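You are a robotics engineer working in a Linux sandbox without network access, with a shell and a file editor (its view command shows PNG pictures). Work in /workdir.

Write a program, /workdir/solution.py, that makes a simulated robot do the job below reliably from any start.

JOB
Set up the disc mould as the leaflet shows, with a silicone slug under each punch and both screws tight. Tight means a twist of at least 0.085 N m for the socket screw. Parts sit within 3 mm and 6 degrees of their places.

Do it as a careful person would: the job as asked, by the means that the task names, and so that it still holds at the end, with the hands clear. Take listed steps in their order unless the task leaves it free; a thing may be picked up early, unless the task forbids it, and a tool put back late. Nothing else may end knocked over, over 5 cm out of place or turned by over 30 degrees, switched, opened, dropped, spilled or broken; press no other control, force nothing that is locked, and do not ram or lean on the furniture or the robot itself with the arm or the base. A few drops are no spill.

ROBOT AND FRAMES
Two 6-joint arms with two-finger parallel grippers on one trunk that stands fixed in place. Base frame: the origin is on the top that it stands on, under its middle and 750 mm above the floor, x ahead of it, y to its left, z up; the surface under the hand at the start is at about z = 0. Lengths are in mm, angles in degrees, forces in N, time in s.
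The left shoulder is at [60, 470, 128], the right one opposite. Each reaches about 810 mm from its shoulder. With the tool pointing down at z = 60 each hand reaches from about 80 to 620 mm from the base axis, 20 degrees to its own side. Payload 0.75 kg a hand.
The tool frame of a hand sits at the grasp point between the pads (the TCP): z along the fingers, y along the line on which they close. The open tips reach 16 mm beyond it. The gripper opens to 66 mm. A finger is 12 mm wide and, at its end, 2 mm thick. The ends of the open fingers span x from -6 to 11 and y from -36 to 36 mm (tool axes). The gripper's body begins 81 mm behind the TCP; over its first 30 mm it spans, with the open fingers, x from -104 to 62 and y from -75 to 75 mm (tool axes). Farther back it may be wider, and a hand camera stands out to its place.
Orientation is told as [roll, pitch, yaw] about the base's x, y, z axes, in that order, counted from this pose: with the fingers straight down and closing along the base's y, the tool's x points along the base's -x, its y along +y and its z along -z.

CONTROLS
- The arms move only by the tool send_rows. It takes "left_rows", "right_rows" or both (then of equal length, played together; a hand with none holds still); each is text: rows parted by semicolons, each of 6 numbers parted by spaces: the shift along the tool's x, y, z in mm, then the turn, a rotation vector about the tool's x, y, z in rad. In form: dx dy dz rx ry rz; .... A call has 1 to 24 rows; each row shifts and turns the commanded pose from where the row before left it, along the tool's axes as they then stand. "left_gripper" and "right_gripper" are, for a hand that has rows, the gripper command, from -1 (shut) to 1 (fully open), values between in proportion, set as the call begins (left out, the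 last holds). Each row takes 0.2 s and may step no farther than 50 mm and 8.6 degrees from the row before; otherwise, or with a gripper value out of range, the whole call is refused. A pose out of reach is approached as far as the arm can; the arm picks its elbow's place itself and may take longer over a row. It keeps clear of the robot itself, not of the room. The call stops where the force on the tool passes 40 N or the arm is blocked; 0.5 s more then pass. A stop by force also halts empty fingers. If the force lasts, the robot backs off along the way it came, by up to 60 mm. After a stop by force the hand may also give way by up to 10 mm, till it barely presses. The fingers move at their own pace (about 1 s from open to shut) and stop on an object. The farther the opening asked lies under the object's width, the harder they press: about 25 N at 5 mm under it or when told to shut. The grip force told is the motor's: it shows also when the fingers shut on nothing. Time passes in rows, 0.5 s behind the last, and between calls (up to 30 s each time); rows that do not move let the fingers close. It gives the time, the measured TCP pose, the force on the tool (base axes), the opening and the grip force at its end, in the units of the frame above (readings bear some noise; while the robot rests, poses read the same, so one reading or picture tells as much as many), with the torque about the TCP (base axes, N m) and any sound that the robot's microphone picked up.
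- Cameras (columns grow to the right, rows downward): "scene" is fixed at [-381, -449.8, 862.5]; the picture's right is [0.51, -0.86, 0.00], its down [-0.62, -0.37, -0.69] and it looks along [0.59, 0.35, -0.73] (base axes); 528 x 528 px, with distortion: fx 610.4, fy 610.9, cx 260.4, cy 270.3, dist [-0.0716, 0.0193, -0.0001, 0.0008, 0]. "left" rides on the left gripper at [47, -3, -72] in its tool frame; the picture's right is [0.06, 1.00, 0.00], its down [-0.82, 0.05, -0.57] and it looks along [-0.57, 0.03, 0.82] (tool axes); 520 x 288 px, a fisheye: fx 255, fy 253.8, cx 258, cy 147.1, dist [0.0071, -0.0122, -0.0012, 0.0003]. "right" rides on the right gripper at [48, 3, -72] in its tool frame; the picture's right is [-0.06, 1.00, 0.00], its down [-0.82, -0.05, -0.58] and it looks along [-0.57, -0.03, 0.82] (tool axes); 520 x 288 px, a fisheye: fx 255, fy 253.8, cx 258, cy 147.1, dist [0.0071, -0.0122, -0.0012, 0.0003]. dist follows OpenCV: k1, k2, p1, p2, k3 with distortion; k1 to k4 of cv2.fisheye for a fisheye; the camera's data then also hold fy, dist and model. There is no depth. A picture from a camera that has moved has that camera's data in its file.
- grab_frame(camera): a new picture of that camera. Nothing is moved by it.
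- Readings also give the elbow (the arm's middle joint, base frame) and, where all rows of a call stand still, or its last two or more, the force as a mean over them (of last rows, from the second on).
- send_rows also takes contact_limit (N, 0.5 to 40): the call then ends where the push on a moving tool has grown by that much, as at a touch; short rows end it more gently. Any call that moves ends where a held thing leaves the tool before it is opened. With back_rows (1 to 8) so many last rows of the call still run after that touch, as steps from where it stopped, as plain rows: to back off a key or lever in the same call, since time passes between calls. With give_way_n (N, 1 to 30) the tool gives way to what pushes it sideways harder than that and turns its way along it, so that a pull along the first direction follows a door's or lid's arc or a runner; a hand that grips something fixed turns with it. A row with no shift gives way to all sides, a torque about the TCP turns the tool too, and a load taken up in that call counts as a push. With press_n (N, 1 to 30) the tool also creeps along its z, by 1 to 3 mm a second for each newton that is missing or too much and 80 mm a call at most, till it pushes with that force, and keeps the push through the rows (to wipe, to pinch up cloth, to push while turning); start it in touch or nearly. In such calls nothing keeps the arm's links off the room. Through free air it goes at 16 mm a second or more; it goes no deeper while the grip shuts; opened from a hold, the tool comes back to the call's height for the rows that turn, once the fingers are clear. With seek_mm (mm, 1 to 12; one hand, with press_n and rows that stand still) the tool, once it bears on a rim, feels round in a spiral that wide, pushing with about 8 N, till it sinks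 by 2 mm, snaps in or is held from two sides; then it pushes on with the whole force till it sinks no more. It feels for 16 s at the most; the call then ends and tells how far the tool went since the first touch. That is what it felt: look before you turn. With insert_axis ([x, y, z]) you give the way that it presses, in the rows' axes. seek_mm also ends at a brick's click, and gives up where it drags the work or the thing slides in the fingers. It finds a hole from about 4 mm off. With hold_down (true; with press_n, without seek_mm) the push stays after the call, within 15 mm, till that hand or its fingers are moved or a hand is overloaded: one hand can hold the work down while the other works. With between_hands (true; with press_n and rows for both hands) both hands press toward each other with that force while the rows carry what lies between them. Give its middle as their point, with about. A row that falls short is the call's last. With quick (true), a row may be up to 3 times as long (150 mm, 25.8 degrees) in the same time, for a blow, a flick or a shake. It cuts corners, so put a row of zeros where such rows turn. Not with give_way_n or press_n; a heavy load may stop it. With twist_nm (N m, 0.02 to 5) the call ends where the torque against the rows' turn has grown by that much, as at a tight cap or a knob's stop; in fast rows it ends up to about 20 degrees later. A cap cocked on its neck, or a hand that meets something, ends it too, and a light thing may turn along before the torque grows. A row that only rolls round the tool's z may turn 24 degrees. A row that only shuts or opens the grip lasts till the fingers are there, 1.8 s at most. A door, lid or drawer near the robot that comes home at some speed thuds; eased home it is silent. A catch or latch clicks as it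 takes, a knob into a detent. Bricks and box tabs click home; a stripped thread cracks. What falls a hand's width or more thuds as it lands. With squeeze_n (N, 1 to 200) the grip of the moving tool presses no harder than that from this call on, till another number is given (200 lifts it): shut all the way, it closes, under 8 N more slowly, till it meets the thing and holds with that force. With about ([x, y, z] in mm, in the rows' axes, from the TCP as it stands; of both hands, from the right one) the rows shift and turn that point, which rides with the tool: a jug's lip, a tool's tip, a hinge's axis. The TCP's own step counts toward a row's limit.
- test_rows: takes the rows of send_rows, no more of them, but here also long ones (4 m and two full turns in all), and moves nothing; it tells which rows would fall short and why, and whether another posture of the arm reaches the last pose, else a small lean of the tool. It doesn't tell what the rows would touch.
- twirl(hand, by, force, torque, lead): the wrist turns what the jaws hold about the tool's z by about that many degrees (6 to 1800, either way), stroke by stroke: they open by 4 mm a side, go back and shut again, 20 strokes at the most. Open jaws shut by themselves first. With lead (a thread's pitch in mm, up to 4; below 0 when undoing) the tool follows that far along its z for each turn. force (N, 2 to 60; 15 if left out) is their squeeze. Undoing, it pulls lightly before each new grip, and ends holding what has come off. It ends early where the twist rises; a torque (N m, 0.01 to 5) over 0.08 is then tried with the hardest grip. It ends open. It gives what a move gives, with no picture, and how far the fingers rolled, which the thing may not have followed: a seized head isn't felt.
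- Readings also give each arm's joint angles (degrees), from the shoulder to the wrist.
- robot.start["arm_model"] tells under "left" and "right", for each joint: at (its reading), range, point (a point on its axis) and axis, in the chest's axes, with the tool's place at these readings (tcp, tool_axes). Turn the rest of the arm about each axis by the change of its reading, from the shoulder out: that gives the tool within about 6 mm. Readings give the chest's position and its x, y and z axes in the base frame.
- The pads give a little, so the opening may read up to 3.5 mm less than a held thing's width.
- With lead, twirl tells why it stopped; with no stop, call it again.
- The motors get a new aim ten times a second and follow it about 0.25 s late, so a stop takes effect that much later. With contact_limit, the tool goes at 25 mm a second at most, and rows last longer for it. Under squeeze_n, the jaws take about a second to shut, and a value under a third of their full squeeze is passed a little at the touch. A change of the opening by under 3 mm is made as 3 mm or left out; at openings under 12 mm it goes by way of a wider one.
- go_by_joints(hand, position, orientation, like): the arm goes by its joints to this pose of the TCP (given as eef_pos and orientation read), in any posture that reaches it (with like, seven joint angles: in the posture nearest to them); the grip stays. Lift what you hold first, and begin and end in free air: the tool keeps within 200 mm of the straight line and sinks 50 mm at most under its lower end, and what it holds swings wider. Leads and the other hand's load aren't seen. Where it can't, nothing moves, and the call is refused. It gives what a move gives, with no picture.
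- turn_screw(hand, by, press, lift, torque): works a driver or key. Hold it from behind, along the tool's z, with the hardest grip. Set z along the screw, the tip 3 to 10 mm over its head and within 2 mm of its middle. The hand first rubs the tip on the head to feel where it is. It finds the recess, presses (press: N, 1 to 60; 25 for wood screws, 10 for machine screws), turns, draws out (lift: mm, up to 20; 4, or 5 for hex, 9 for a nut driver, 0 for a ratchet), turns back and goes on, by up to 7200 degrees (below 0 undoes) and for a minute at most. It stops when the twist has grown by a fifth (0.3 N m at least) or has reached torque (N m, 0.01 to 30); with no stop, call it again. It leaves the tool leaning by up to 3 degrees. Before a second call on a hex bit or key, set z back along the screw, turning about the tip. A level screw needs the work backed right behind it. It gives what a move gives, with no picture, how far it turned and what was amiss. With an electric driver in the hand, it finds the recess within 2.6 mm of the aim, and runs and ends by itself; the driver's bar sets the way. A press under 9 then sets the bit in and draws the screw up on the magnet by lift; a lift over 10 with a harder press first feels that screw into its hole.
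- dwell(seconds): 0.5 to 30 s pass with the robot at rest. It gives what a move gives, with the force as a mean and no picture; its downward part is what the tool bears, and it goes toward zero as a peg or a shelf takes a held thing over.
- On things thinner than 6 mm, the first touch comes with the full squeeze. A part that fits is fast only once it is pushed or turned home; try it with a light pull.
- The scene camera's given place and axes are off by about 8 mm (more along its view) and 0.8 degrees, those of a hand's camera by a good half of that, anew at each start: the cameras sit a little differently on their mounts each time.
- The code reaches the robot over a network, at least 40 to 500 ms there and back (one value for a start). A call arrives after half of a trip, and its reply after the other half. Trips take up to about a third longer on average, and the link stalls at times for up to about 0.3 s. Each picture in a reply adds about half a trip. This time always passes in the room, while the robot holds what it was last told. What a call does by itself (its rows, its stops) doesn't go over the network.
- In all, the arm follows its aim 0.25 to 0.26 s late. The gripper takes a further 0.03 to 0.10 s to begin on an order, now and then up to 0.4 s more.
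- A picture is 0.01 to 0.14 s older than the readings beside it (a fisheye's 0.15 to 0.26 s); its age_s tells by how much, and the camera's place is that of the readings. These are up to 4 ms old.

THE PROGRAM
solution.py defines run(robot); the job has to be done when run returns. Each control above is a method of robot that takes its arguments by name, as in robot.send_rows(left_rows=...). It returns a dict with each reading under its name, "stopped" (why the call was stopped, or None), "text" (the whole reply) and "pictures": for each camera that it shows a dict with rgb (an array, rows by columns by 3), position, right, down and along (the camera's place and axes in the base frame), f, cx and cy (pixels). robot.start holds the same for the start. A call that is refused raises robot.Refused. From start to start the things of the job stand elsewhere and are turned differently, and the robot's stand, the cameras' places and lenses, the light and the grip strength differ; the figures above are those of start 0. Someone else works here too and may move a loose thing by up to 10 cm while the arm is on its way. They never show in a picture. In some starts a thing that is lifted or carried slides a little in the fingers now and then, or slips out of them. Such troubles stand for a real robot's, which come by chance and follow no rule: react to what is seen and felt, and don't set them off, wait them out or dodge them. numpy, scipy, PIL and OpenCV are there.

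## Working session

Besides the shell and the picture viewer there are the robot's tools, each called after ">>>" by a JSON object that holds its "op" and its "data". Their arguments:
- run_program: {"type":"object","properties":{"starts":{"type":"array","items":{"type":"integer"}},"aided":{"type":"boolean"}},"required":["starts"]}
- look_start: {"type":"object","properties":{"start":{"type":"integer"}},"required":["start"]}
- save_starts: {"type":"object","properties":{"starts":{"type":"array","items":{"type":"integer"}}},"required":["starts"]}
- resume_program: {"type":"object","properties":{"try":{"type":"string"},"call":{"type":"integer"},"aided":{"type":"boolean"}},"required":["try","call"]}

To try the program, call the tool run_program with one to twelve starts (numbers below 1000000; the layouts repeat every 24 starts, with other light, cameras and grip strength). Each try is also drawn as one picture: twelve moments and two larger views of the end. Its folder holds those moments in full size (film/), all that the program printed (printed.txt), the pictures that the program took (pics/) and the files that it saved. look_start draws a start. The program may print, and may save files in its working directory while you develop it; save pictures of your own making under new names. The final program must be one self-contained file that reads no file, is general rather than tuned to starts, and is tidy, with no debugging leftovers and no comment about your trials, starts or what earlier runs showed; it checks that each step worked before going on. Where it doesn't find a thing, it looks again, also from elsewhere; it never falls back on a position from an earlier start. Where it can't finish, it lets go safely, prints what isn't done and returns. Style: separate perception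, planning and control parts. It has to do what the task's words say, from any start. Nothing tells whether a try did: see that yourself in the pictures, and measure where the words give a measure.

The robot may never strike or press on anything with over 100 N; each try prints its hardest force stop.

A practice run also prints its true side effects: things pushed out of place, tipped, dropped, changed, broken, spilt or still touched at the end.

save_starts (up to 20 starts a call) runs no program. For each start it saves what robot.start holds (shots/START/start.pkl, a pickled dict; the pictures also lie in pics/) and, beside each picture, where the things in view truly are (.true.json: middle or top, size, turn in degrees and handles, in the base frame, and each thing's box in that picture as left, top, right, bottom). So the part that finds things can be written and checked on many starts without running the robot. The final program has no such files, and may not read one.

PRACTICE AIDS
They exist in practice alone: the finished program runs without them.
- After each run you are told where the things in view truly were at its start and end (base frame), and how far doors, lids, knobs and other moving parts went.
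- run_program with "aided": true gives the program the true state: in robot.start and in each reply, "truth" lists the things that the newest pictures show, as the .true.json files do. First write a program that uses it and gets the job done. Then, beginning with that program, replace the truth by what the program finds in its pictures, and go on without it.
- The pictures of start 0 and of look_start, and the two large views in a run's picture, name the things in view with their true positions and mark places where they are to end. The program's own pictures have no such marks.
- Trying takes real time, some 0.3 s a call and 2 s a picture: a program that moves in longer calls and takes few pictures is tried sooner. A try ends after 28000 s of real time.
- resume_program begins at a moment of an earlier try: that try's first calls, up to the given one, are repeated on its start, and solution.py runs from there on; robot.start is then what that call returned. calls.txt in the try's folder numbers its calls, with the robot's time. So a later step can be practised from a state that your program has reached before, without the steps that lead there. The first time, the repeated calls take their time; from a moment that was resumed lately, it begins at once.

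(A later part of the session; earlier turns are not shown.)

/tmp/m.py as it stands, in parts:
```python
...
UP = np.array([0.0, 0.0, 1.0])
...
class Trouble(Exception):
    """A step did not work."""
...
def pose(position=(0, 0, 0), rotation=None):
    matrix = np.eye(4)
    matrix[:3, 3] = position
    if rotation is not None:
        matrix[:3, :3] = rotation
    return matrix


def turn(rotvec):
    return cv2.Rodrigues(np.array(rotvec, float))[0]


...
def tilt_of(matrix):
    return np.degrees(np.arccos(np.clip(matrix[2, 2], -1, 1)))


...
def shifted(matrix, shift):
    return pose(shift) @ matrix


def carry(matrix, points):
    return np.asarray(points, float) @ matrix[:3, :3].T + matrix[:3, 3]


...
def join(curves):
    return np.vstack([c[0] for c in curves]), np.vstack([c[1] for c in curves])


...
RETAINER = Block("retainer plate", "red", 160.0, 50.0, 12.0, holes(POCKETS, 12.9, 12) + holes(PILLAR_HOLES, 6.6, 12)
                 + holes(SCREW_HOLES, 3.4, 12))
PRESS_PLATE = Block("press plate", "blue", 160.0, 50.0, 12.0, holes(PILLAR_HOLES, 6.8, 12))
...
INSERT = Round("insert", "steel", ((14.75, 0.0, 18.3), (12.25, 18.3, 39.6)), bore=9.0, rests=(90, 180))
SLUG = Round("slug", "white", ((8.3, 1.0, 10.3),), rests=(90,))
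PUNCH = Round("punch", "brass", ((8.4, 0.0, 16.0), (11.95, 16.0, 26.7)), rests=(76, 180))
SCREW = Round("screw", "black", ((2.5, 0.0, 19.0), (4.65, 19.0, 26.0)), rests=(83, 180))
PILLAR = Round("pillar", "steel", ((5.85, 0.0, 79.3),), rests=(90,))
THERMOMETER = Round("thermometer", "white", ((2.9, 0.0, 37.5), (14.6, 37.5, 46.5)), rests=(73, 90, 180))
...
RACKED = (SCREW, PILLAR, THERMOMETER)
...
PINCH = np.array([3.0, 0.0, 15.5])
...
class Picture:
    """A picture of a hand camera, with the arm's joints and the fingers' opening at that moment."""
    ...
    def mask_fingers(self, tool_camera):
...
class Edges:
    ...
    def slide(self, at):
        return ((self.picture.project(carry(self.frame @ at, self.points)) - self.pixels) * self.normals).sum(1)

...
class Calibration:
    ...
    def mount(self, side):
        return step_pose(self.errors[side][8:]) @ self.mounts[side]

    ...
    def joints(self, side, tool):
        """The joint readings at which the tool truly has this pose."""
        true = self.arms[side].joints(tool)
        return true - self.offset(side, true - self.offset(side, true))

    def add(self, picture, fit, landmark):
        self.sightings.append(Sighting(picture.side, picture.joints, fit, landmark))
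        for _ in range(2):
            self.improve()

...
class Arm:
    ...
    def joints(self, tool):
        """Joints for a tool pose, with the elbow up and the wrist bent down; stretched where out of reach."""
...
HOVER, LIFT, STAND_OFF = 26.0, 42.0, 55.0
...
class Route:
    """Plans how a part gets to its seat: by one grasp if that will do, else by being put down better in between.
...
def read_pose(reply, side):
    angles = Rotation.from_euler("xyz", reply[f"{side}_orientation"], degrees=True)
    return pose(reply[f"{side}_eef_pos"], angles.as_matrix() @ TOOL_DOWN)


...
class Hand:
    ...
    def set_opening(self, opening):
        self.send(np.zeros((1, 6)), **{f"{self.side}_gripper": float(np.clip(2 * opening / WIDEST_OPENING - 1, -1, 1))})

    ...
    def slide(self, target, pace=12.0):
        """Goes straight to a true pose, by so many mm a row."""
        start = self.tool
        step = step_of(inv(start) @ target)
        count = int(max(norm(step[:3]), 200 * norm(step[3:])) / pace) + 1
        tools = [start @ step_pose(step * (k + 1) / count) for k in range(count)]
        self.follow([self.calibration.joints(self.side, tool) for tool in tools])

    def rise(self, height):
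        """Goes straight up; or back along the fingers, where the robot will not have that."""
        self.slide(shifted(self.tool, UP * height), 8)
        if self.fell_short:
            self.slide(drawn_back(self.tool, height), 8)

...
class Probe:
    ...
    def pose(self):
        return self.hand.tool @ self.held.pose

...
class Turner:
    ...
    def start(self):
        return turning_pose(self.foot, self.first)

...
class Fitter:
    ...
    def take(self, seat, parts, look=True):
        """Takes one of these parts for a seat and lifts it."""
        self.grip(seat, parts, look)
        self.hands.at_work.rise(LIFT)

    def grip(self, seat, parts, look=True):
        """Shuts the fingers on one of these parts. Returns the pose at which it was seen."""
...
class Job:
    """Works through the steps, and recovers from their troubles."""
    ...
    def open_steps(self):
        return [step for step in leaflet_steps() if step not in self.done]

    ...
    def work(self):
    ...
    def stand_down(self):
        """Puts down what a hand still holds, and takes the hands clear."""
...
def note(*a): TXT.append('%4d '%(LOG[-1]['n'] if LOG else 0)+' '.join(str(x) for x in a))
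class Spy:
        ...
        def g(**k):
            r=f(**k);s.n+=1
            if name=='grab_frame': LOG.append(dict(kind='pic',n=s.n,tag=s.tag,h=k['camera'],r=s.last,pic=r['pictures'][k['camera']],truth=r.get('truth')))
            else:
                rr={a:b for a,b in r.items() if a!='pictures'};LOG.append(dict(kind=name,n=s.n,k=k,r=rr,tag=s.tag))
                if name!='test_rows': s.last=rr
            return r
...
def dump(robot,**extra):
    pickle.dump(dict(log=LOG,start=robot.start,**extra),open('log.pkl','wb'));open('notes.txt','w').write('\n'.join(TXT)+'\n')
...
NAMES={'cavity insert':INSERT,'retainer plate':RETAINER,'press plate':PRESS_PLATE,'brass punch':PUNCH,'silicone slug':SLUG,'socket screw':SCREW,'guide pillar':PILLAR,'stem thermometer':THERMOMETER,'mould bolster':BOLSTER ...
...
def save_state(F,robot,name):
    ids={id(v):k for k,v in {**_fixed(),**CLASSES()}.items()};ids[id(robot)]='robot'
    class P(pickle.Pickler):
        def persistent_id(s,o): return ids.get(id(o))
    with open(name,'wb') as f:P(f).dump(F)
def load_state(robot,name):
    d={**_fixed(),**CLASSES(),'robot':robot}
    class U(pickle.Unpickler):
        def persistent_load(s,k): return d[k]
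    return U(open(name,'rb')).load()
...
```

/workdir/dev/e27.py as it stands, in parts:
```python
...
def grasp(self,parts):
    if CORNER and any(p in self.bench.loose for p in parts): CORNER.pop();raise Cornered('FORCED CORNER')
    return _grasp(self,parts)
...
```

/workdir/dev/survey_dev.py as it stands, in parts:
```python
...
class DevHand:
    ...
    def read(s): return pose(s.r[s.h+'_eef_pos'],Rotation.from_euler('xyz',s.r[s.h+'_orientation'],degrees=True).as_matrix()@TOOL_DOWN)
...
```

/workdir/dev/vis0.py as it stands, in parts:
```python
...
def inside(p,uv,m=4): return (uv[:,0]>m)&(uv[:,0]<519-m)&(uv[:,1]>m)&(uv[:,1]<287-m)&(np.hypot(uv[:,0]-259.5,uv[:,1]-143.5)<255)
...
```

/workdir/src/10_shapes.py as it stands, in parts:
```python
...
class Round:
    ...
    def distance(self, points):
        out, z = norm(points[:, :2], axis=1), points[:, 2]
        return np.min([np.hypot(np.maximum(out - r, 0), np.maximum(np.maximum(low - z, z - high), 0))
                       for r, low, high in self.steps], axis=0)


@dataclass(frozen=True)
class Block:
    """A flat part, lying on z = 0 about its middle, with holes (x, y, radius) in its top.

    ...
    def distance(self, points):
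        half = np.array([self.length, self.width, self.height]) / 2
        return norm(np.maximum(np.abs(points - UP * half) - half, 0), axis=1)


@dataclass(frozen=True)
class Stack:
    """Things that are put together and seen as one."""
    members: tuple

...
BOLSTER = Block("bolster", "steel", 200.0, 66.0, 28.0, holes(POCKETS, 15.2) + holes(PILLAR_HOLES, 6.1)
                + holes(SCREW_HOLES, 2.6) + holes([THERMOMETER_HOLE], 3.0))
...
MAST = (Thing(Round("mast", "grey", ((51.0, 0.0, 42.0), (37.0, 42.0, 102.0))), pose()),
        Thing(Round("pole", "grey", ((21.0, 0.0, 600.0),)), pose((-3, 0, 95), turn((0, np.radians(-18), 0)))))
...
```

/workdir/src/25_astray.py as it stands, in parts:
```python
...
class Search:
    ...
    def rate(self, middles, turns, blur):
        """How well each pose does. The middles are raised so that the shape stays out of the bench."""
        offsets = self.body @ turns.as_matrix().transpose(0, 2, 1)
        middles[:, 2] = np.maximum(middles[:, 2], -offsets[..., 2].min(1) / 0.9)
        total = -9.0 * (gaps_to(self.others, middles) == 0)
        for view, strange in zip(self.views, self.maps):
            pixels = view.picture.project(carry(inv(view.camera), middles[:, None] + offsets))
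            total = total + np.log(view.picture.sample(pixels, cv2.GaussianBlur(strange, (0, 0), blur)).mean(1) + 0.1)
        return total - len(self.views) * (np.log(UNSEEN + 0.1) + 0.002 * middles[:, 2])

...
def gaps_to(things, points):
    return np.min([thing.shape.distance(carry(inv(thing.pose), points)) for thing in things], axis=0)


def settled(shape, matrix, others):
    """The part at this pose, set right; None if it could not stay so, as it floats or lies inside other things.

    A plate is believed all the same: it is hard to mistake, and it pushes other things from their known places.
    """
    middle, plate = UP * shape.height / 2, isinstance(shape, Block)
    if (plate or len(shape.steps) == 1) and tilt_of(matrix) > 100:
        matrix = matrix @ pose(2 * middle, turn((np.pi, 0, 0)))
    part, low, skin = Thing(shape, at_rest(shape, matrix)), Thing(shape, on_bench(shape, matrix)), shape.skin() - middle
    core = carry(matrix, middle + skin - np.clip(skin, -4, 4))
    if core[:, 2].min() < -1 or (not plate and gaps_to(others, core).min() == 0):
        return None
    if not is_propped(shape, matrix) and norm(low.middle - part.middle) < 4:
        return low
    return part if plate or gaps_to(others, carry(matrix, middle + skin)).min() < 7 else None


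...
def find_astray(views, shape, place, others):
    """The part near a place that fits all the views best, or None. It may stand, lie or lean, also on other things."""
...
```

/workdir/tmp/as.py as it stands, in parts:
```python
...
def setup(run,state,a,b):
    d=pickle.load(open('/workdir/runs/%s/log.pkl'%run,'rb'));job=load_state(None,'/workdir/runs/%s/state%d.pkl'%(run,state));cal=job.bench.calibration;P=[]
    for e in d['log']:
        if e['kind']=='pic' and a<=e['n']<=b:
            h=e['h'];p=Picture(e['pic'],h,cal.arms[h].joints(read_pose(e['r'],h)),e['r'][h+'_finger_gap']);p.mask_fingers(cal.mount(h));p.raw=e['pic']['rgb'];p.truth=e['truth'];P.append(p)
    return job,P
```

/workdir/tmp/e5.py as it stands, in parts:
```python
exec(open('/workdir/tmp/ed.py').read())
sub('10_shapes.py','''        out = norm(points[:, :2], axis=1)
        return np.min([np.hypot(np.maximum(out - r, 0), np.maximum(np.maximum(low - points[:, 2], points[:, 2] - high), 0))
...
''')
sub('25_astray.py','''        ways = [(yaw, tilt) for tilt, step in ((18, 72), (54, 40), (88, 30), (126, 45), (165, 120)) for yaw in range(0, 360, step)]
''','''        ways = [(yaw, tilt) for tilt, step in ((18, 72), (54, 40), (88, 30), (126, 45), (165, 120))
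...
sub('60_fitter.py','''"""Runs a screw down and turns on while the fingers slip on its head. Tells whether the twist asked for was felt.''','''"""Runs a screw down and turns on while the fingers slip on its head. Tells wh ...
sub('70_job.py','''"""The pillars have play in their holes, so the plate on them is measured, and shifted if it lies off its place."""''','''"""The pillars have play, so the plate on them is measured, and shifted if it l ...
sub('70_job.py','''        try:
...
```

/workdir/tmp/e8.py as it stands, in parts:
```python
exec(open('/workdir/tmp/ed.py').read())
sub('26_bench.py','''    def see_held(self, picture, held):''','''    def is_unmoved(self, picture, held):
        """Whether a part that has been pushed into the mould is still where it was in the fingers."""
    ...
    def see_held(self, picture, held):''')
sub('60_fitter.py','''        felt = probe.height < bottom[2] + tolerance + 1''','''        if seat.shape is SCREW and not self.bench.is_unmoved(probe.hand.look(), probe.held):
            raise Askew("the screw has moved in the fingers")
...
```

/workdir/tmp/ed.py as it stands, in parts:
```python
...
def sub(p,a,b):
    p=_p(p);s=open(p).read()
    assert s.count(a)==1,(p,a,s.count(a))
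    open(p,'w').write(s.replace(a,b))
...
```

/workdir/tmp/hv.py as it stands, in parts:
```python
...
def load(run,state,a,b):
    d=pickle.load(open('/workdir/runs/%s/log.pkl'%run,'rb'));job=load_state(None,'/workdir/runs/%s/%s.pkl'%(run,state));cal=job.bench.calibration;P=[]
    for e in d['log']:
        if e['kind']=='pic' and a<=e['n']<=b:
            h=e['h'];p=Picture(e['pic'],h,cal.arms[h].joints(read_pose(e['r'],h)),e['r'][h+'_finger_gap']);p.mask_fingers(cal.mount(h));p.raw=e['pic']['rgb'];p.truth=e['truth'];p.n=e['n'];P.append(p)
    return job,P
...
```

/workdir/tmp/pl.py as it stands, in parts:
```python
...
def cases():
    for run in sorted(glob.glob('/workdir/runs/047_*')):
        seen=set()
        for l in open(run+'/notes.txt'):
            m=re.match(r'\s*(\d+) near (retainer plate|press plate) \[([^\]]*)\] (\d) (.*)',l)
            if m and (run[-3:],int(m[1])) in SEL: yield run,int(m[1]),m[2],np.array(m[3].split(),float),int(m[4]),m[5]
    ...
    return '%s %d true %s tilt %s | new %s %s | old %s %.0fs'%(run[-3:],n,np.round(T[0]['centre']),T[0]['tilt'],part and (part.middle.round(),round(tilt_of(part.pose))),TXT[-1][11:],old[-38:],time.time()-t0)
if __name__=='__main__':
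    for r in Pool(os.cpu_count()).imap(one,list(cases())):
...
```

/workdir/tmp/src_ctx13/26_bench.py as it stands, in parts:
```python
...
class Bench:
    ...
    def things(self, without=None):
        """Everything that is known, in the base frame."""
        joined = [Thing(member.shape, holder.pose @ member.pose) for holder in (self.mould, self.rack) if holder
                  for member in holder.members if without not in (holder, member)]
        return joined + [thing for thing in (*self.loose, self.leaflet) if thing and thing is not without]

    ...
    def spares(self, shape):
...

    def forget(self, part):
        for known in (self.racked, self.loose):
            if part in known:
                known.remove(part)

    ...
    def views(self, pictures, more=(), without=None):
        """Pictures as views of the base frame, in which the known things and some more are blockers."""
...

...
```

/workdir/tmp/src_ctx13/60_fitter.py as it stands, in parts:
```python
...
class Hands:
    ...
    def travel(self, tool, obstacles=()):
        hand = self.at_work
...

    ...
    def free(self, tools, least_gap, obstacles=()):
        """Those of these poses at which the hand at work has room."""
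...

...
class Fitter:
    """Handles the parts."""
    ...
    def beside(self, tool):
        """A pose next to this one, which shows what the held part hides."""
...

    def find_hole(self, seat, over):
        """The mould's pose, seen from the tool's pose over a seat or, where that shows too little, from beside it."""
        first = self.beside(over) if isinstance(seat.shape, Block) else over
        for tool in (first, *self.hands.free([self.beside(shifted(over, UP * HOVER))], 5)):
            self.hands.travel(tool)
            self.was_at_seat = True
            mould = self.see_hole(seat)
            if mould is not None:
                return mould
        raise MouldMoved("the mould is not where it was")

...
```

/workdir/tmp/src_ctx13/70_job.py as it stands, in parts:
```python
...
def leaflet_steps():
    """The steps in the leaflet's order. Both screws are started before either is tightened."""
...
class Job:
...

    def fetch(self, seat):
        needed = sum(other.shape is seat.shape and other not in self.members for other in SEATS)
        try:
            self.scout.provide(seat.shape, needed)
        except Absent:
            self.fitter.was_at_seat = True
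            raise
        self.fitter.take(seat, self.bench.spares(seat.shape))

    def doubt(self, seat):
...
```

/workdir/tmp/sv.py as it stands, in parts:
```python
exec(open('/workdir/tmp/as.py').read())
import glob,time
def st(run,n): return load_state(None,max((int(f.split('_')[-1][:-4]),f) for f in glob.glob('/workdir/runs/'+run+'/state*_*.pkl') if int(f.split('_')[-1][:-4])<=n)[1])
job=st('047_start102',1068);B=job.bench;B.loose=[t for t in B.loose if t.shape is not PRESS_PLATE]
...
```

View /workdir/tmp/v.png

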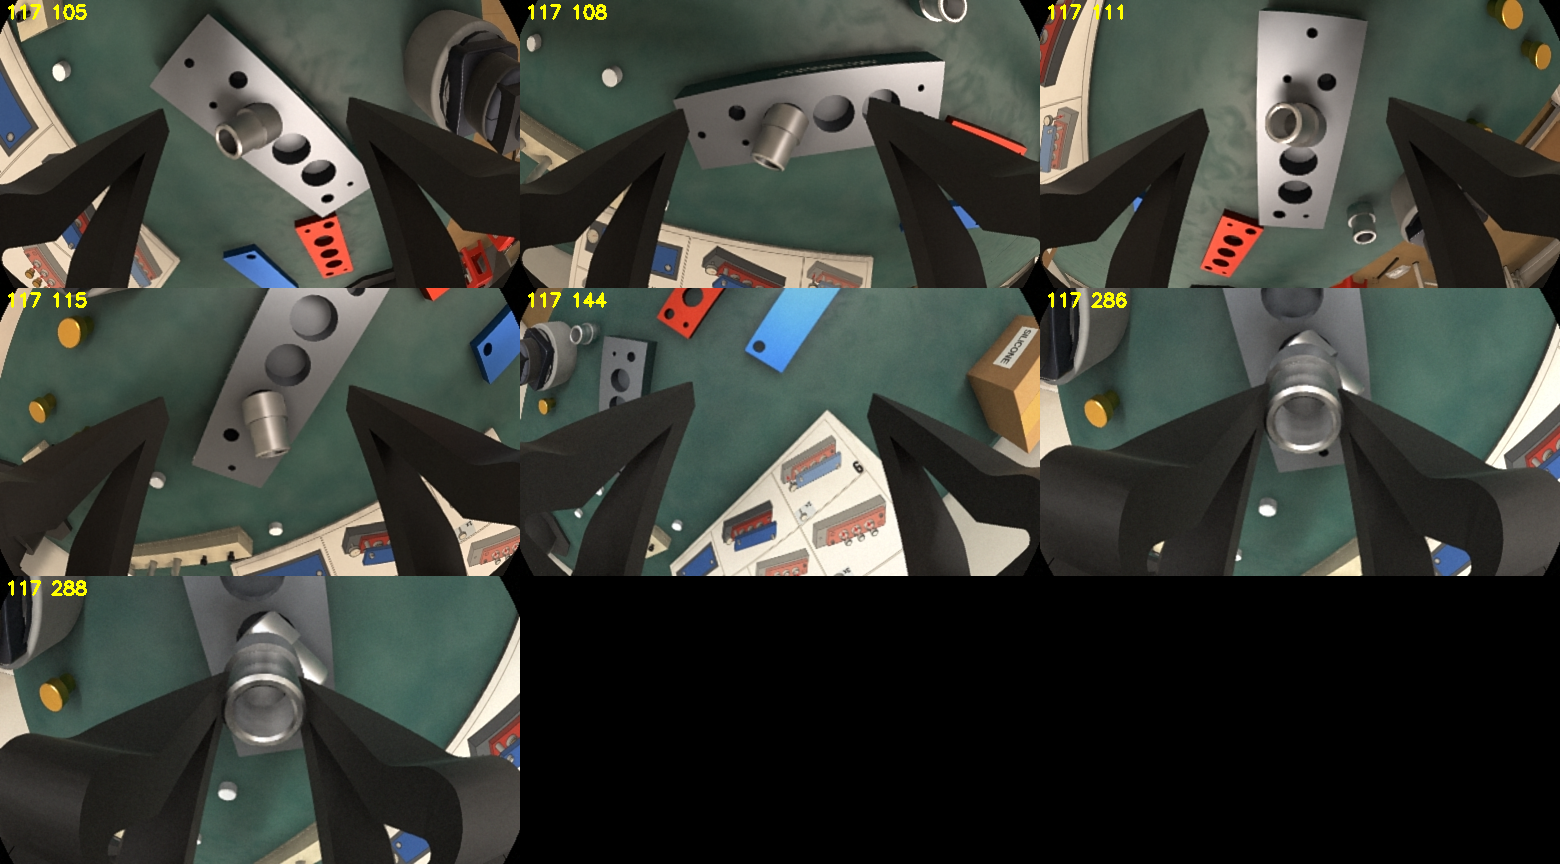

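```bash
cd /workdir; python - <<'E'
exec(open('/workdir/tmp/ed.py').read())
sub('10_shapes.py','''                       for r, low, high in self.steps], axis=0)

''','''                       for r, low, high in self.steps], axis=0)

    def is_solid_at(self, points):
        return (self.distance(points) == 0) & (norm(points[:, :2], axis=1) >= self.bore)

''')
sub('10_shapes.py','''        return norm(np.maximum(np.abs(points - UP * half) - half, 0), axis=1)

''','''        return norm(np.maximum(np.abs(points - UP * half) - half, 0), axis=1)

    def is_solid_at(self, points):
        beside_holes = [norm(points[:, :2] - (x, y), axis=1) > radius for x, y, radius in self.holes]
        return np.all([self.distance(points) == 0, *beside_holes], axis=0)

''')
sub('25_astray.py','''        total = -9.0 * (gaps_to(self.others, middles) == 0)
''','''        total = -9.0 * inside(self.others, middles)
''')
sub('25_astray.py','''def settled(shape''','''def inside(things, points):
    return np.any([thing.shape.is_solid_at(carry(inv(thing.pose), points)) for thing in things], axis=0)


def settled(shape''')
sub('25_astray.py','(not plate and gaps_to(others, core).min() == 0)','(not plate and inside(others, core).any())')
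sub('70_job.py','''    def fetch(self, seat):
        needed =''','''    def fetch(self, seat):
        """Takes a part for a seat; before all others one that has fallen onto the mould, where it is in the way."""
        needed =''')
sub('70_job.py','''        self.fitter.take(seat, self.bench.spares(seat.shape))
''','''        spares = self.bench.spares(seat.shape)
        self.fitter.take(seat, [part for part in spares if self.bench.is_on_mould(part)] or spares)
''')
sub('26_bench.py','''    def forget(self, part):
''','''    def is_on_mould(self, part):
        middle = carry(inv(self.mould.pose), [part.middle * (1, 1, 0)])
        return part in self.loose and BOLSTER.distance(middle)[0] < 5

    def forget(self, part):
''')
E
cat > tmp/pl2.py <<'E'
# usage: pl2.py RUN shape n1,n2.. : find_astray at the logged 'near' calls
exec(open('/workdir/tmp/as.py').read())
import glob,re,time
from multiprocessing import Pool
SH={s.name:(k,s) for k,s in NAMES.items()}
def cases(pat):
    for run in sorted(glob.glob('/workdir/runs/'+pat)):
        for l in open(run+'/notes.txt'):
            m=re.match(r'\s*(\d+) near ([a-z ]+) \[([^\]]*)\] (\d) (.*)',l)
            if m and (len(sys.argv)<3 or m[1] in sys.argv[2].split(',')): yield run,int(m[1]),m[2],np.array(m[3].split(),float),int(m[4]),m[5]
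def one(c):
    run,n,name,place,k,old=c;tn,sh=SH[name]
    d=pickle.load(open(run+'/log.pkl','rb'));E=[e for e in d['log'] if e['kind']=='pic' and e['n']<=n][-k:]
    T=sorted([t for e in E for t in e['truth'] if t['name']==tn],key=lambda t:norm(np.array(t['centre'][:2])-place[:2]))
    fs=glob.glob(run+'/state*_*.pkl')
    if fs: st=max((int(f.split('_')[-1][:-4]),f) for f in fs if int(f.split('_')[-1][:-4])<n)[1]
    else: st=run+'/state%s.pkl'%E[0]['tag'].split()[0]
    job=load_state(None,st);B=job.bench;cal=B.calibration;P=[]
    for e in E:
        h=e['h'];p=Picture(e['pic'],h,cal.arms[h].joints(read_pose(e['r'],h)),e['r'][h+'_finger_gap']);p.mask_fingers(cal.mount(h));P.append(p)
    TXT.clear();t0=time.time()
    part=find_astray(B.views(P),sh,place,[*B.things(),*MAST]);g=''
    if part:
        B.loose.append(part)
        try: g=Route(B,leaflet_steps()[int(E[0]['tag'].split()[0])].seat).grasp([part]);g=(g.side,g.grip.lean,g.spin)
        except Trouble as e: g=e
    return '%s %d %s true %s | new %s %s %s| old %s'%(run[-3:],n,name,T and (np.round(T[0]['centre']),T[0]['tilt']),part and (part.middle.round(),round(tilt_of(part.pose))),TXT[-1][11:],g,old[-38:])
if __name__=='__main__':
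    for r in Pool(2).imap(one,list(cases(sys.argv[1]))): print(re.sub(' +',' ',r.replace('array','')),flush=True)
E
time python tmp/pl2.py 048_start117 115,157,210,506,519,805,820; cat dev/e27.py | head -50; head -3 dev/e2[1456].py
```

```text
117 115 insert true (([183., -9., 41.]), 42) | new (([185., -7., 41.]), 40) ['0.67 3.8 159'] ('left', 16, 0)| old None
117 157 insert true (([ -8., 318., 20.]), 0) | new None [] | old None
117 210 insert true (([183., -9., 41.]), 42) | new None [] | old None
117 506 insert true (([184., -11., 39.]), 73) | new (([187., -10., 38.]), 74) ['0.64 3.4 95'] ('right', 24, 0)| old None
117 519 insert true (([184., -11., 39.]), 73) | new (([187., -10., 39.]), 75) ['0.63 3.8 104'] ('left', 48, -12)| old None
117 805 insert true (([184., -11., 39.]), 73) | new (([187., -10., 38.]), 75) ['0.70 3.1 96'] ('left', 48, -12)| old None
117 820 insert true (([184., -11., 39.]), 73) | new (([186., -10., 39.]), 72) ['0.72 3.2 167'] ('right', 24, 0)| old None
# forced drops (dev experiment): exercise the recovery. Screws are not turned here.
SAVED=set();PLAN={};RNG=None;NOTE=[]
def checkpoint(job,step,trouble):
    robot=job.hands.of['left'].robot;k=leaflet_steps().index(step);robot.tag='%d %s'%(k,step)
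    if not trouble:
        name='state%d_%d.pkl'%(k,robot.n);save_state(job,robot,name)
        if k not in SAVED and k%4==1: finish(job,robot)
        SAVED.add(k)
    if trouble and 'suit its seat' not in str(trouble): NOTE.append('%d:%s'%(k,str(trouble).replace('the ','')[:22]))
def finish(job,robot): dump(robot,cal=(job.bench.calibration.errors,job.bench.calibration.mounts),B=job.bench.mould and job.bench.mould.pose)
_travel=Hands.travel
def travel(self,tool,obstacles=()):
    hand=self.at_work
    k=int(hand.robot.tag.split()[0] or 0)
    if hand.held and k in PLAN:
        if PLAN.pop(k)<0: raise Askew('FORCED')
        held=hand.held;sh=held.shape;B=self.bench;sp=Space(hand.side,B.things(),held.width+10);best=(99,None);want=RNG.uniform(1,9)
        for _ in range(1500):
            tilt={SLUG:50,INSERT:50}.get(sh,32);yaw=RNG.choice([0,180])+RNG.normal(0,30)
            P=B.mould.pose@resting(sh,(RNG.uniform(-70,70),RNG.choice([-1,1])*RNG.uniform(36,62),0),yaw,tilt)@flat_pose(0,0,RNG.choice([0,180,90,270,45,135,225,315]))
            P=shifted(P,UP*2.5);gap=gaps_to(B.things()+list(MAST),carry(P,sh.skin())).min()
            if gap>1 and abs(gap-want)<best[0] and BOLSTER.distance(carry(inv(B.mould.pose)@P,sh.skin())).min()<16 and np.isfinite(strain(sp,raised(P@inv(held.pose),(0,10,25,50)))): best=(abs(gap-want),P,gap)
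        if best[1] is None: note('NO WALL PLACE');return _travel(self,tool,obstacles)
        T=best[1]@inv(held.pose);_travel(self,shifted(T,UP*50));hand.slide(T,8)
        note('FORCED DROP',sh.name,best[2],carry(hand.tool,held.place))
        hand.set_opening(held.width+10);hand.rise(50);hand.set_opening(0)
        CORNER.append(1);raise Trouble('DROP')
    _travel(self,tool,obstacles)
Hands.travel=travel
CORNER=[];_grasp=Route.grasp
def grasp(self,parts):
    if CORNER and any(p in self.bench.loose for p in parts): CORNER.pop();raise Cornered('FORCED CORNER')
    return _grasp(self,parts)
Route.grasp=grasp
def run(robot):
    global RNG
    import traceback
    robot=Spy(robot);job=Job(robot);S=leaflet_steps();robot.tag='0'
    RNG=np.random.default_rng(int(abs(robot.start['right_eef_pos'][0]*100+robot.start['left_eef_pos'][1]*10)))
    ks=lambda sh:[k for k,s in enumerate(S) if s.action=='set in' and s.seat.shape is sh]
    PLAN[ks(SCREW)[1]]=PLAN[ks(PILLAR)[1]]=0
    job.done|={s for s in S if s.action in('start','tighten') or (s.seat and s.seat.shape in(PRESS_PLATE,SLUG,PUNCH,THERMOMETER))};job.ATTEMPTS=10
    try:
        while job.open_steps:
            try: job.work()
            except Trouble as e:
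                note('END',e);NOTE.append('END');st=job.open_steps[0]
                job.stand_down();job.done.add(st);job.fitter.was_at_seat=False
                if st.seat is None or st.seat.shape in(INSERT,RETAINER): break
                if st.seat.shape is SLUG: job.done|={s for s in S if s.seat and s.seat.shape is PUNCH and s.seat.place==st.seat.place}
==> dev/e21.py <==
# forced drops (dev experiment): exercise the recovery. Screws are not turned here.
SAVED=set();PLAN={};RNG=None;NOTE=[]
def checkpoint(job,step,trouble):

==> dev/e24.py <==
RESUME=None
def checkpoint(job,step,trouble):
    robot=job.hands.of['left'].robot;k=leaflet_steps().index(step);robot.tag='%d %s'%(k,step)

==> dev/e25.py <==
# forced drops (dev experiment): exercise the recovery. Screws are not turned here.
SAVED=set();PLAN={};RNG=None;NOTE=[]
def checkpoint(job,step,trouble):

==> dev/e26.py <==
# forced drops (dev experiment): exercise the recovery. Screws are not turned here.
SAVED=set();PLAN={};RNG=None;NOTE=[]
def checkpoint(job,step,trouble):
real	1m29.239s
user	2m47.708s
sys	0m1.238s
```

```bash
cd /workdir; cat tmp/ns.py; ls runs | sed 's/_.*//' | uniq -c | tail -22 | tr '\n' ' '; grep -l "held thing left" runs/*/notes.txt | wc -l; for f in $(grep -l "held thing left" runs/0[234]*/notes.txt); do grep -H -B0 -A8 "TROUBLE.*held thing left" $f | grep -E "held thing| near |recover" | head -3 | sed 's/notes.txt.//; s/runs.//; s/TROUBLE Trouble the//; s/the held thing.*//; s/array//' | cut -c1-130; done | head -90
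```

```text
# natural slips: where, and how they landed
exec(open('/workdir/dev/off.py').read())
for run in sorted(sum((glob.glob('/workdir/runs/%s_start*'%a) for a in sys.argv[1:]),[])):
    d=loadlog(run.split('/')[-1]);L=d['log']
    for i,e in enumerate(L):
        if e['kind'] in('pic','test_rows') or not e['r'].get('stopped') or 'left the' not in e['r']['stopped']: continue
        h='left' if 'left_rows' in e['k'] or e['k'].get('hand')=='left' else 'right'
        g=[x for x in L[:i] if x['kind']=='send_rows' and x['k'].get(h+'_gripper')==-1]
        if not g or 'tighten' in e['tag'] or 'start' in e['tag']: continue
        g=g[-1];p=np.array(e['r'][h+'_eef_pos']);q=np.array(g['r'][h+'_eef_pos'])
        print(run.split('/')[-1],e['n'],e['tag'][:26],'dt %.1f'%(e['r']['clock']-g['r']['clock']),'rise %.0f'%(p-q)[2],'level %.0f'%norm((p-q)[:2]),p.round())
      1 027       1 028       1 029       1 030       4 031      10 032      10 033      12 034       1 035       1 036      12 037      12 038      12 039       1 040      12 041       8 042       6 043      12 044       2 045       4 046       8 047      12 048 38
022_start0/ 680 TROUBLE the right arm was stopped: stopped in row 1 (right hand): 
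023_start4/ 360 TROUBLE Bump the right arm was stopped: stopped in row 3 (right hand): 
023_start5/ 215 TROUBLE Bump the left arm was stopped: stopped in row 7 (left hand): 
023_start5/ 920 TROUBLE Bump the left arm was stopped: stopped in row 5 (left hand): 
026_start3/ 173 TROUBLE Bump the left arm was stopped: stopped in row 6 (left hand): 
026_start5/ 858 TROUBLE Bump the left arm was stopped: stopped in row 7 (left hand): 
026_start6/ 961 TROUBLE Bump the right arm was stopped: stopped in row 6 (right hand): 
026_start9/ 985 TROUBLE Bump the right arm was stopped: stopped in row 6 (right hand): 
026_start9/1083 TROUBLE Bump the left arm was stopped: stopped in row 3 (left hand): 
031_start13/ 227  left arm was stopped in row 7 (left hand): 
031_start13/ 227 == set in the retainer plate at (-12.0, 0.0) recover
031_start13/1027  right arm was stopped in row 7 (right hand): 
031_start15/  96  left arm was stopped in row 5 (left hand): 
031_start15/  96 == set in the insert at (24.0, 0.0) recover
031_start16/ 183  left arm was stopped in row 5 (left hand): 
031_start16/ 183 == set in the insert at (-48.0, 0.0) recover
031_start16/1076  left arm was stopped in row 6 (left hand): 
033_start0/ 133  left arm was stopped in row 5 (left hand): 
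033_start0/ 133 == set in the insert at (-12.0, 0.0) recover
033_start2/ 776  right arm was stopped in row 7 (right hand): 
033_start2/ 776 == set in the punch at (-48.0, 0.0) recover
033_start2/ 918  right arm was stopped in row 7 (right hand): 
033_start22/ 156  left arm was stopped in row 6 (left hand): 
033_start22/ 156 == set in the insert at (-12.0, 0.0) recover
033_start22/ 190  left arm was stopped in row 6 (left hand): 
034_start43/ 232  left arm was stopped in row 6 (left hand): 
034_start43/ 232 == set in the retainer plate at (-12.0, 0.0) recover
034_start43/ 251 near retainer plate [188.  65.  95.] 4 (([177.92, 121.71,   6.  ]), 0)
037_start53/ 132  left arm was stopped in row 5 (left hand): 
037_start53/ 132 == set in the insert at (-12.0, 0.0) recover
037_start53/ 151 near insert [ 55. 250.  55.] 4 (([ 54.9 , 249.52,  19.8 ]), 0)
037_start58/ 218  left arm was stopped in row 5 (left hand): 
037_start58/ 218 == set in the retainer plate at (-12.0, 0.0) recover
037_start58/ 237 near retainer plate [153. 139.  81.] 4 (([152.5 , 159.71,   6.  ]), 0)
037_start59/1202  right arm was stopped in row 5 (right hand): 
037_start59/1202 == set in the thermometer at (88.0, 0.0) recover
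037_start62/ 199  left arm was stopped in row 5 (left hand): 
037_start62/ 199 == set in the insert at (-48.0, 0.0) recover
037_start62/ 218 near insert [  9. 279.  54.] 4 (([  8.81, 279.72,  19.8 ]), 0)
037_start63/ 950  right arm was stopped in row 7 (right hand): 
037_start63/ 950 == set in the punch at (-48.0, 0.0) recover
037_start63/ 970 near punch [  -9. -157.   59.] 4 (([  10.59, -166.45,   11.38]), 76)
038_start72/ 139  left arm was stopped in row 6 (left hand): 
038_start72/ 139 == set in the insert at (-12.0, 0.0) recover
038_start72/ 158 near insert [135.  50.  86.] 4 (([114.85, 144.55,  14.75]), 90)
038_start73/1006  right arm was stopped in row 5 (right hand): 
038_start73/1006 == set in the punch at (24.0, 0.0) recover
038_start73/1013 near punch [  81. -315.   45.] 0 False
038_start75/ 169  left arm was stopped in row 7 (left hand): 
038_start75/ 169 == set in the insert at (-48.0, 0.0) recover
038_start75/ 188 near insert [ 31. 113.  67.] 4 None
041_start111/ 663  right arm was stopped in row 1 (right hand): 
041_start111/ 663 == set in the screw at (56.0, 13.0) recover
042_start101/ 801  right arm was stopped in row 6 (right hand): 
042_start101/ 801 == set in the thermometer at (88.0, 0.0) recover
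042_start101/ 820 near thermometer [ 102. -172.   46.] 4 (([  75.82, -164.08,   23.25]), 180)
042_start104/  95  left arm was stopped in row 7 (left hand): 
042_start104/  95 == set in the insert at (24.0, 0.0) recover
042_start104/ 114 near insert [71. 82. 65.] 4 (([70.97, 83.96, 19.8 ]), 0)
043_start104/ 585  right arm was stopped in row 7 (right hand): 
043_start104/ 585 == set in the pillar at (56.0, -13.0) recover
043_start104/ 604 near pillar [ 203. -171.   49.] 4 (([ 187.23, -162.62,    5.85]), 90)
048_start112/ 171  left arm was stopped in row 5 (left hand): 
048_start112/ 171 == set in the insert at (-48.0, 0.0) recover
048_start112/ 190 near insert [ 9. 98. 56.] 4 (([  8.7 , 100.29,  19.8 ]), 0)
048_start117/  97  left arm was stopped in row 11 (left hand): 
048_start117/  97 == set in the insert at (24.0, 0.0) recover
048_start117/ 115 near insert [178.  -6.  80.] 4 None
048_start119/ 207  left arm was stopped in row 7 (left hand): 
048_start119/ 207 == set in the retainer plate at (-12.0, 0.0) recover
048_start119/ 226 near retainer plate [160. 192.  47.] 4 (([159.3 , 194.71,   6.  ]), 0)
```

```bash
cd /workdir; python - <<'E'
exec(open('/workdir/tmp/ed.py').read())
sub('60_fitter.py','''        first = self.beside(over) if isinstance(seat.shape, Block) else over
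        for tool in (first, *self.hands.free([self.beside(shifted(over, UP * HOVER))], 5)):
            self.hands.travel(tool)
            self.was_at_seat = True
''','''        first = self.beside(over) if isinstance(seat.shape, Block) else over
        self.was_at_seat = True
        for tool in (first, *self.hands.free([self.beside(shifted(over, UP * HOVER))], 5)):
            self.hands.travel(tool)
''')
E
sed -n '/^def run/,$p' dev/e27.py | tail -8
cat > dev/e31.py <<'E'
# forced slips as they come by nature: at the lift, or at the end of the carry. Screws are not turned here.
SAVED=set();PLAN={};RNG=None;NOTE=[]
def checkpoint(job,step,trouble):
    robot=job.hands.of['left'].robot;k=leaflet_steps().index(step);robot.tag='%d %s'%(k,step)
    if not trouble:
        name='state%d_%d.pkl'%(k,robot.n);save_state(job,robot,name)
        if k not in SAVED and k%4==1: finish(job,robot)
        SAVED.add(k)
    if trouble and 'suit its seat' not in str(trouble):
        t=str(trouble);NOTE.append(' %d:%s'%(k,t[5:]) if t.startswith('DROP') else '.')
def finish(job,robot): dump(robot,cal=(job.bench.calibration.errors,job.bench.calibration.mounts),B=job.bench.mould and job.bench.mould.pose)
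def drop(hand,tool,kind):
    held=hand.held;lean=pose(PINCH)@pose(rotation=turn(np.radians(RNG.normal(0,(2,3,0)))))@pose(-PINCH)
    hand.slide(tool@lean,8);note('FORCED DROP',kind,held.shape.name,carry(hand.tool,held.place))
    hand.set_opening(held.width+10);hand.rise(35);hand.set_opening(0)
    raise Trouble('DROP '+kind)
def stepno(hand): return int(hand.robot.tag.split()[0] or 0)
_find=Fitter.find_hole
def find_hole(self,seat,over):
    hand=self.hands.at_work
    if PLAN.get(stepno(hand))=='seat':
        del PLAN[stepno(hand)];self.was_at_seat=True
        first=self.beside(over) if isinstance(seat.shape,Block) else over
        back=(hand.tool[:3,3]-first[:3,3])*(1,1,0);T=shifted(first,back/norm(back)*RNG.uniform(0,1)**1.5*45+RNG.normal(0,2,3)+UP*RNG.uniform(0,8))
        self.hands.travel(shifted(T,UP*12));drop(hand,T,'seat')
    return _find(self,seat,over)
Fitter.find_hole=find_hole
_take=Fitter.take
def take(self,seat,parts,look=True):
    _take(self,seat,parts,look);hand=self.hands.at_work
    if PLAN.get(stepno(hand))=='lift':
        del PLAN[stepno(hand)];drop(hand,shifted(hand.tool,RNG.normal(0,1.5,3)+UP*RNG.uniform(-12,12)),'lift')
Fitter.take=take
def run(robot):
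    global RNG
    import traceback
    robot=Spy(robot);job=Job(robot);S=leaflet_steps();robot.tag='0'
    RNG=np.random.default_rng(int(abs(robot.start['right_eef_pos'][0]*100+robot.start['left_eef_pos'][1]*10)))
    for sh in (INSERT,RETAINER,SCREW,SLUG,PUNCH,PILLAR,PRESS_PLATE,THERMOMETER):
        ks=[k for k,s in enumerate(S) if s.action=='set in' and s.seat.shape is sh]
        if not isinstance(sh,Block) or RNG.random()<0.5: PLAN[RNG.choice(ks)]='lift' if sh in RACKED and RNG.random()<0.55 else 'seat'
    job.done|={s for s in S if s.action in('start','tighten')};job.ATTEMPTS=9
    try:
        while job.open_steps:
            try: job.work()
            except Trouble as e:
                note('END',e);st=job.open_steps[0];NOTE.append('END%d'%S.index(st))
                job.stand_down();job.done.add(st);job.fitter.was_at_seat=False
                if st.seat is None or st.seat.shape in(INSERT,RETAINER): break
                if st.seat.shape is SLUG: job.done|={s for s in S if s.seat and s.seat.shape is PUNCH and s.seat.place==st.seat.place}
        job.stand_down()
    except Exception: note(traceback.format_exc());NOTE.append('CRASH '+robot.tag)
    finally: finish(job,robot);print(''.join(NOTE)[:500])
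E
./build.sh dev/e31.py; timeout 500 python tmp/smoke.py 037_start54 260 2>&1 | tail -8 | cut -c1-200
```

```text
            except Trouble as e:
                note('END',e);NOTE.append('END');st=job.open_steps[0]
                job.stand_down();job.done.add(st);job.fitter.was_at_seat=False
                if st.seat is None or st.seat.shape in(INSERT,RETAINER): break
                if st.seat.shape is SLUG: job.done|={s for s in S if s.seat and s.seat.shape is PUNCH and s.seat.place==st.seat.place}
        job.stand_down()
    except Exception: note(traceback.format_exc());NOTE.append('CRASH '+robot.tag)
    finally: finish(job,robot);print(' '.join(NOTE)[:400])
3289 solution.py
 173 == set in the insert at (-48.0, 0.0) 
 185 TROUBLE MouldMoved the mould is not where it was 
 185 == set in the insert at (-48.0, 0.0) recover
 240 == set in the insert at (-48.0, 0.0) 
 252 TROUBLE MouldMoved the mould is not where it was 
 252 == set in the insert at (-48.0, 0.0) recover
 3:seat..
calls 261 91 s
```

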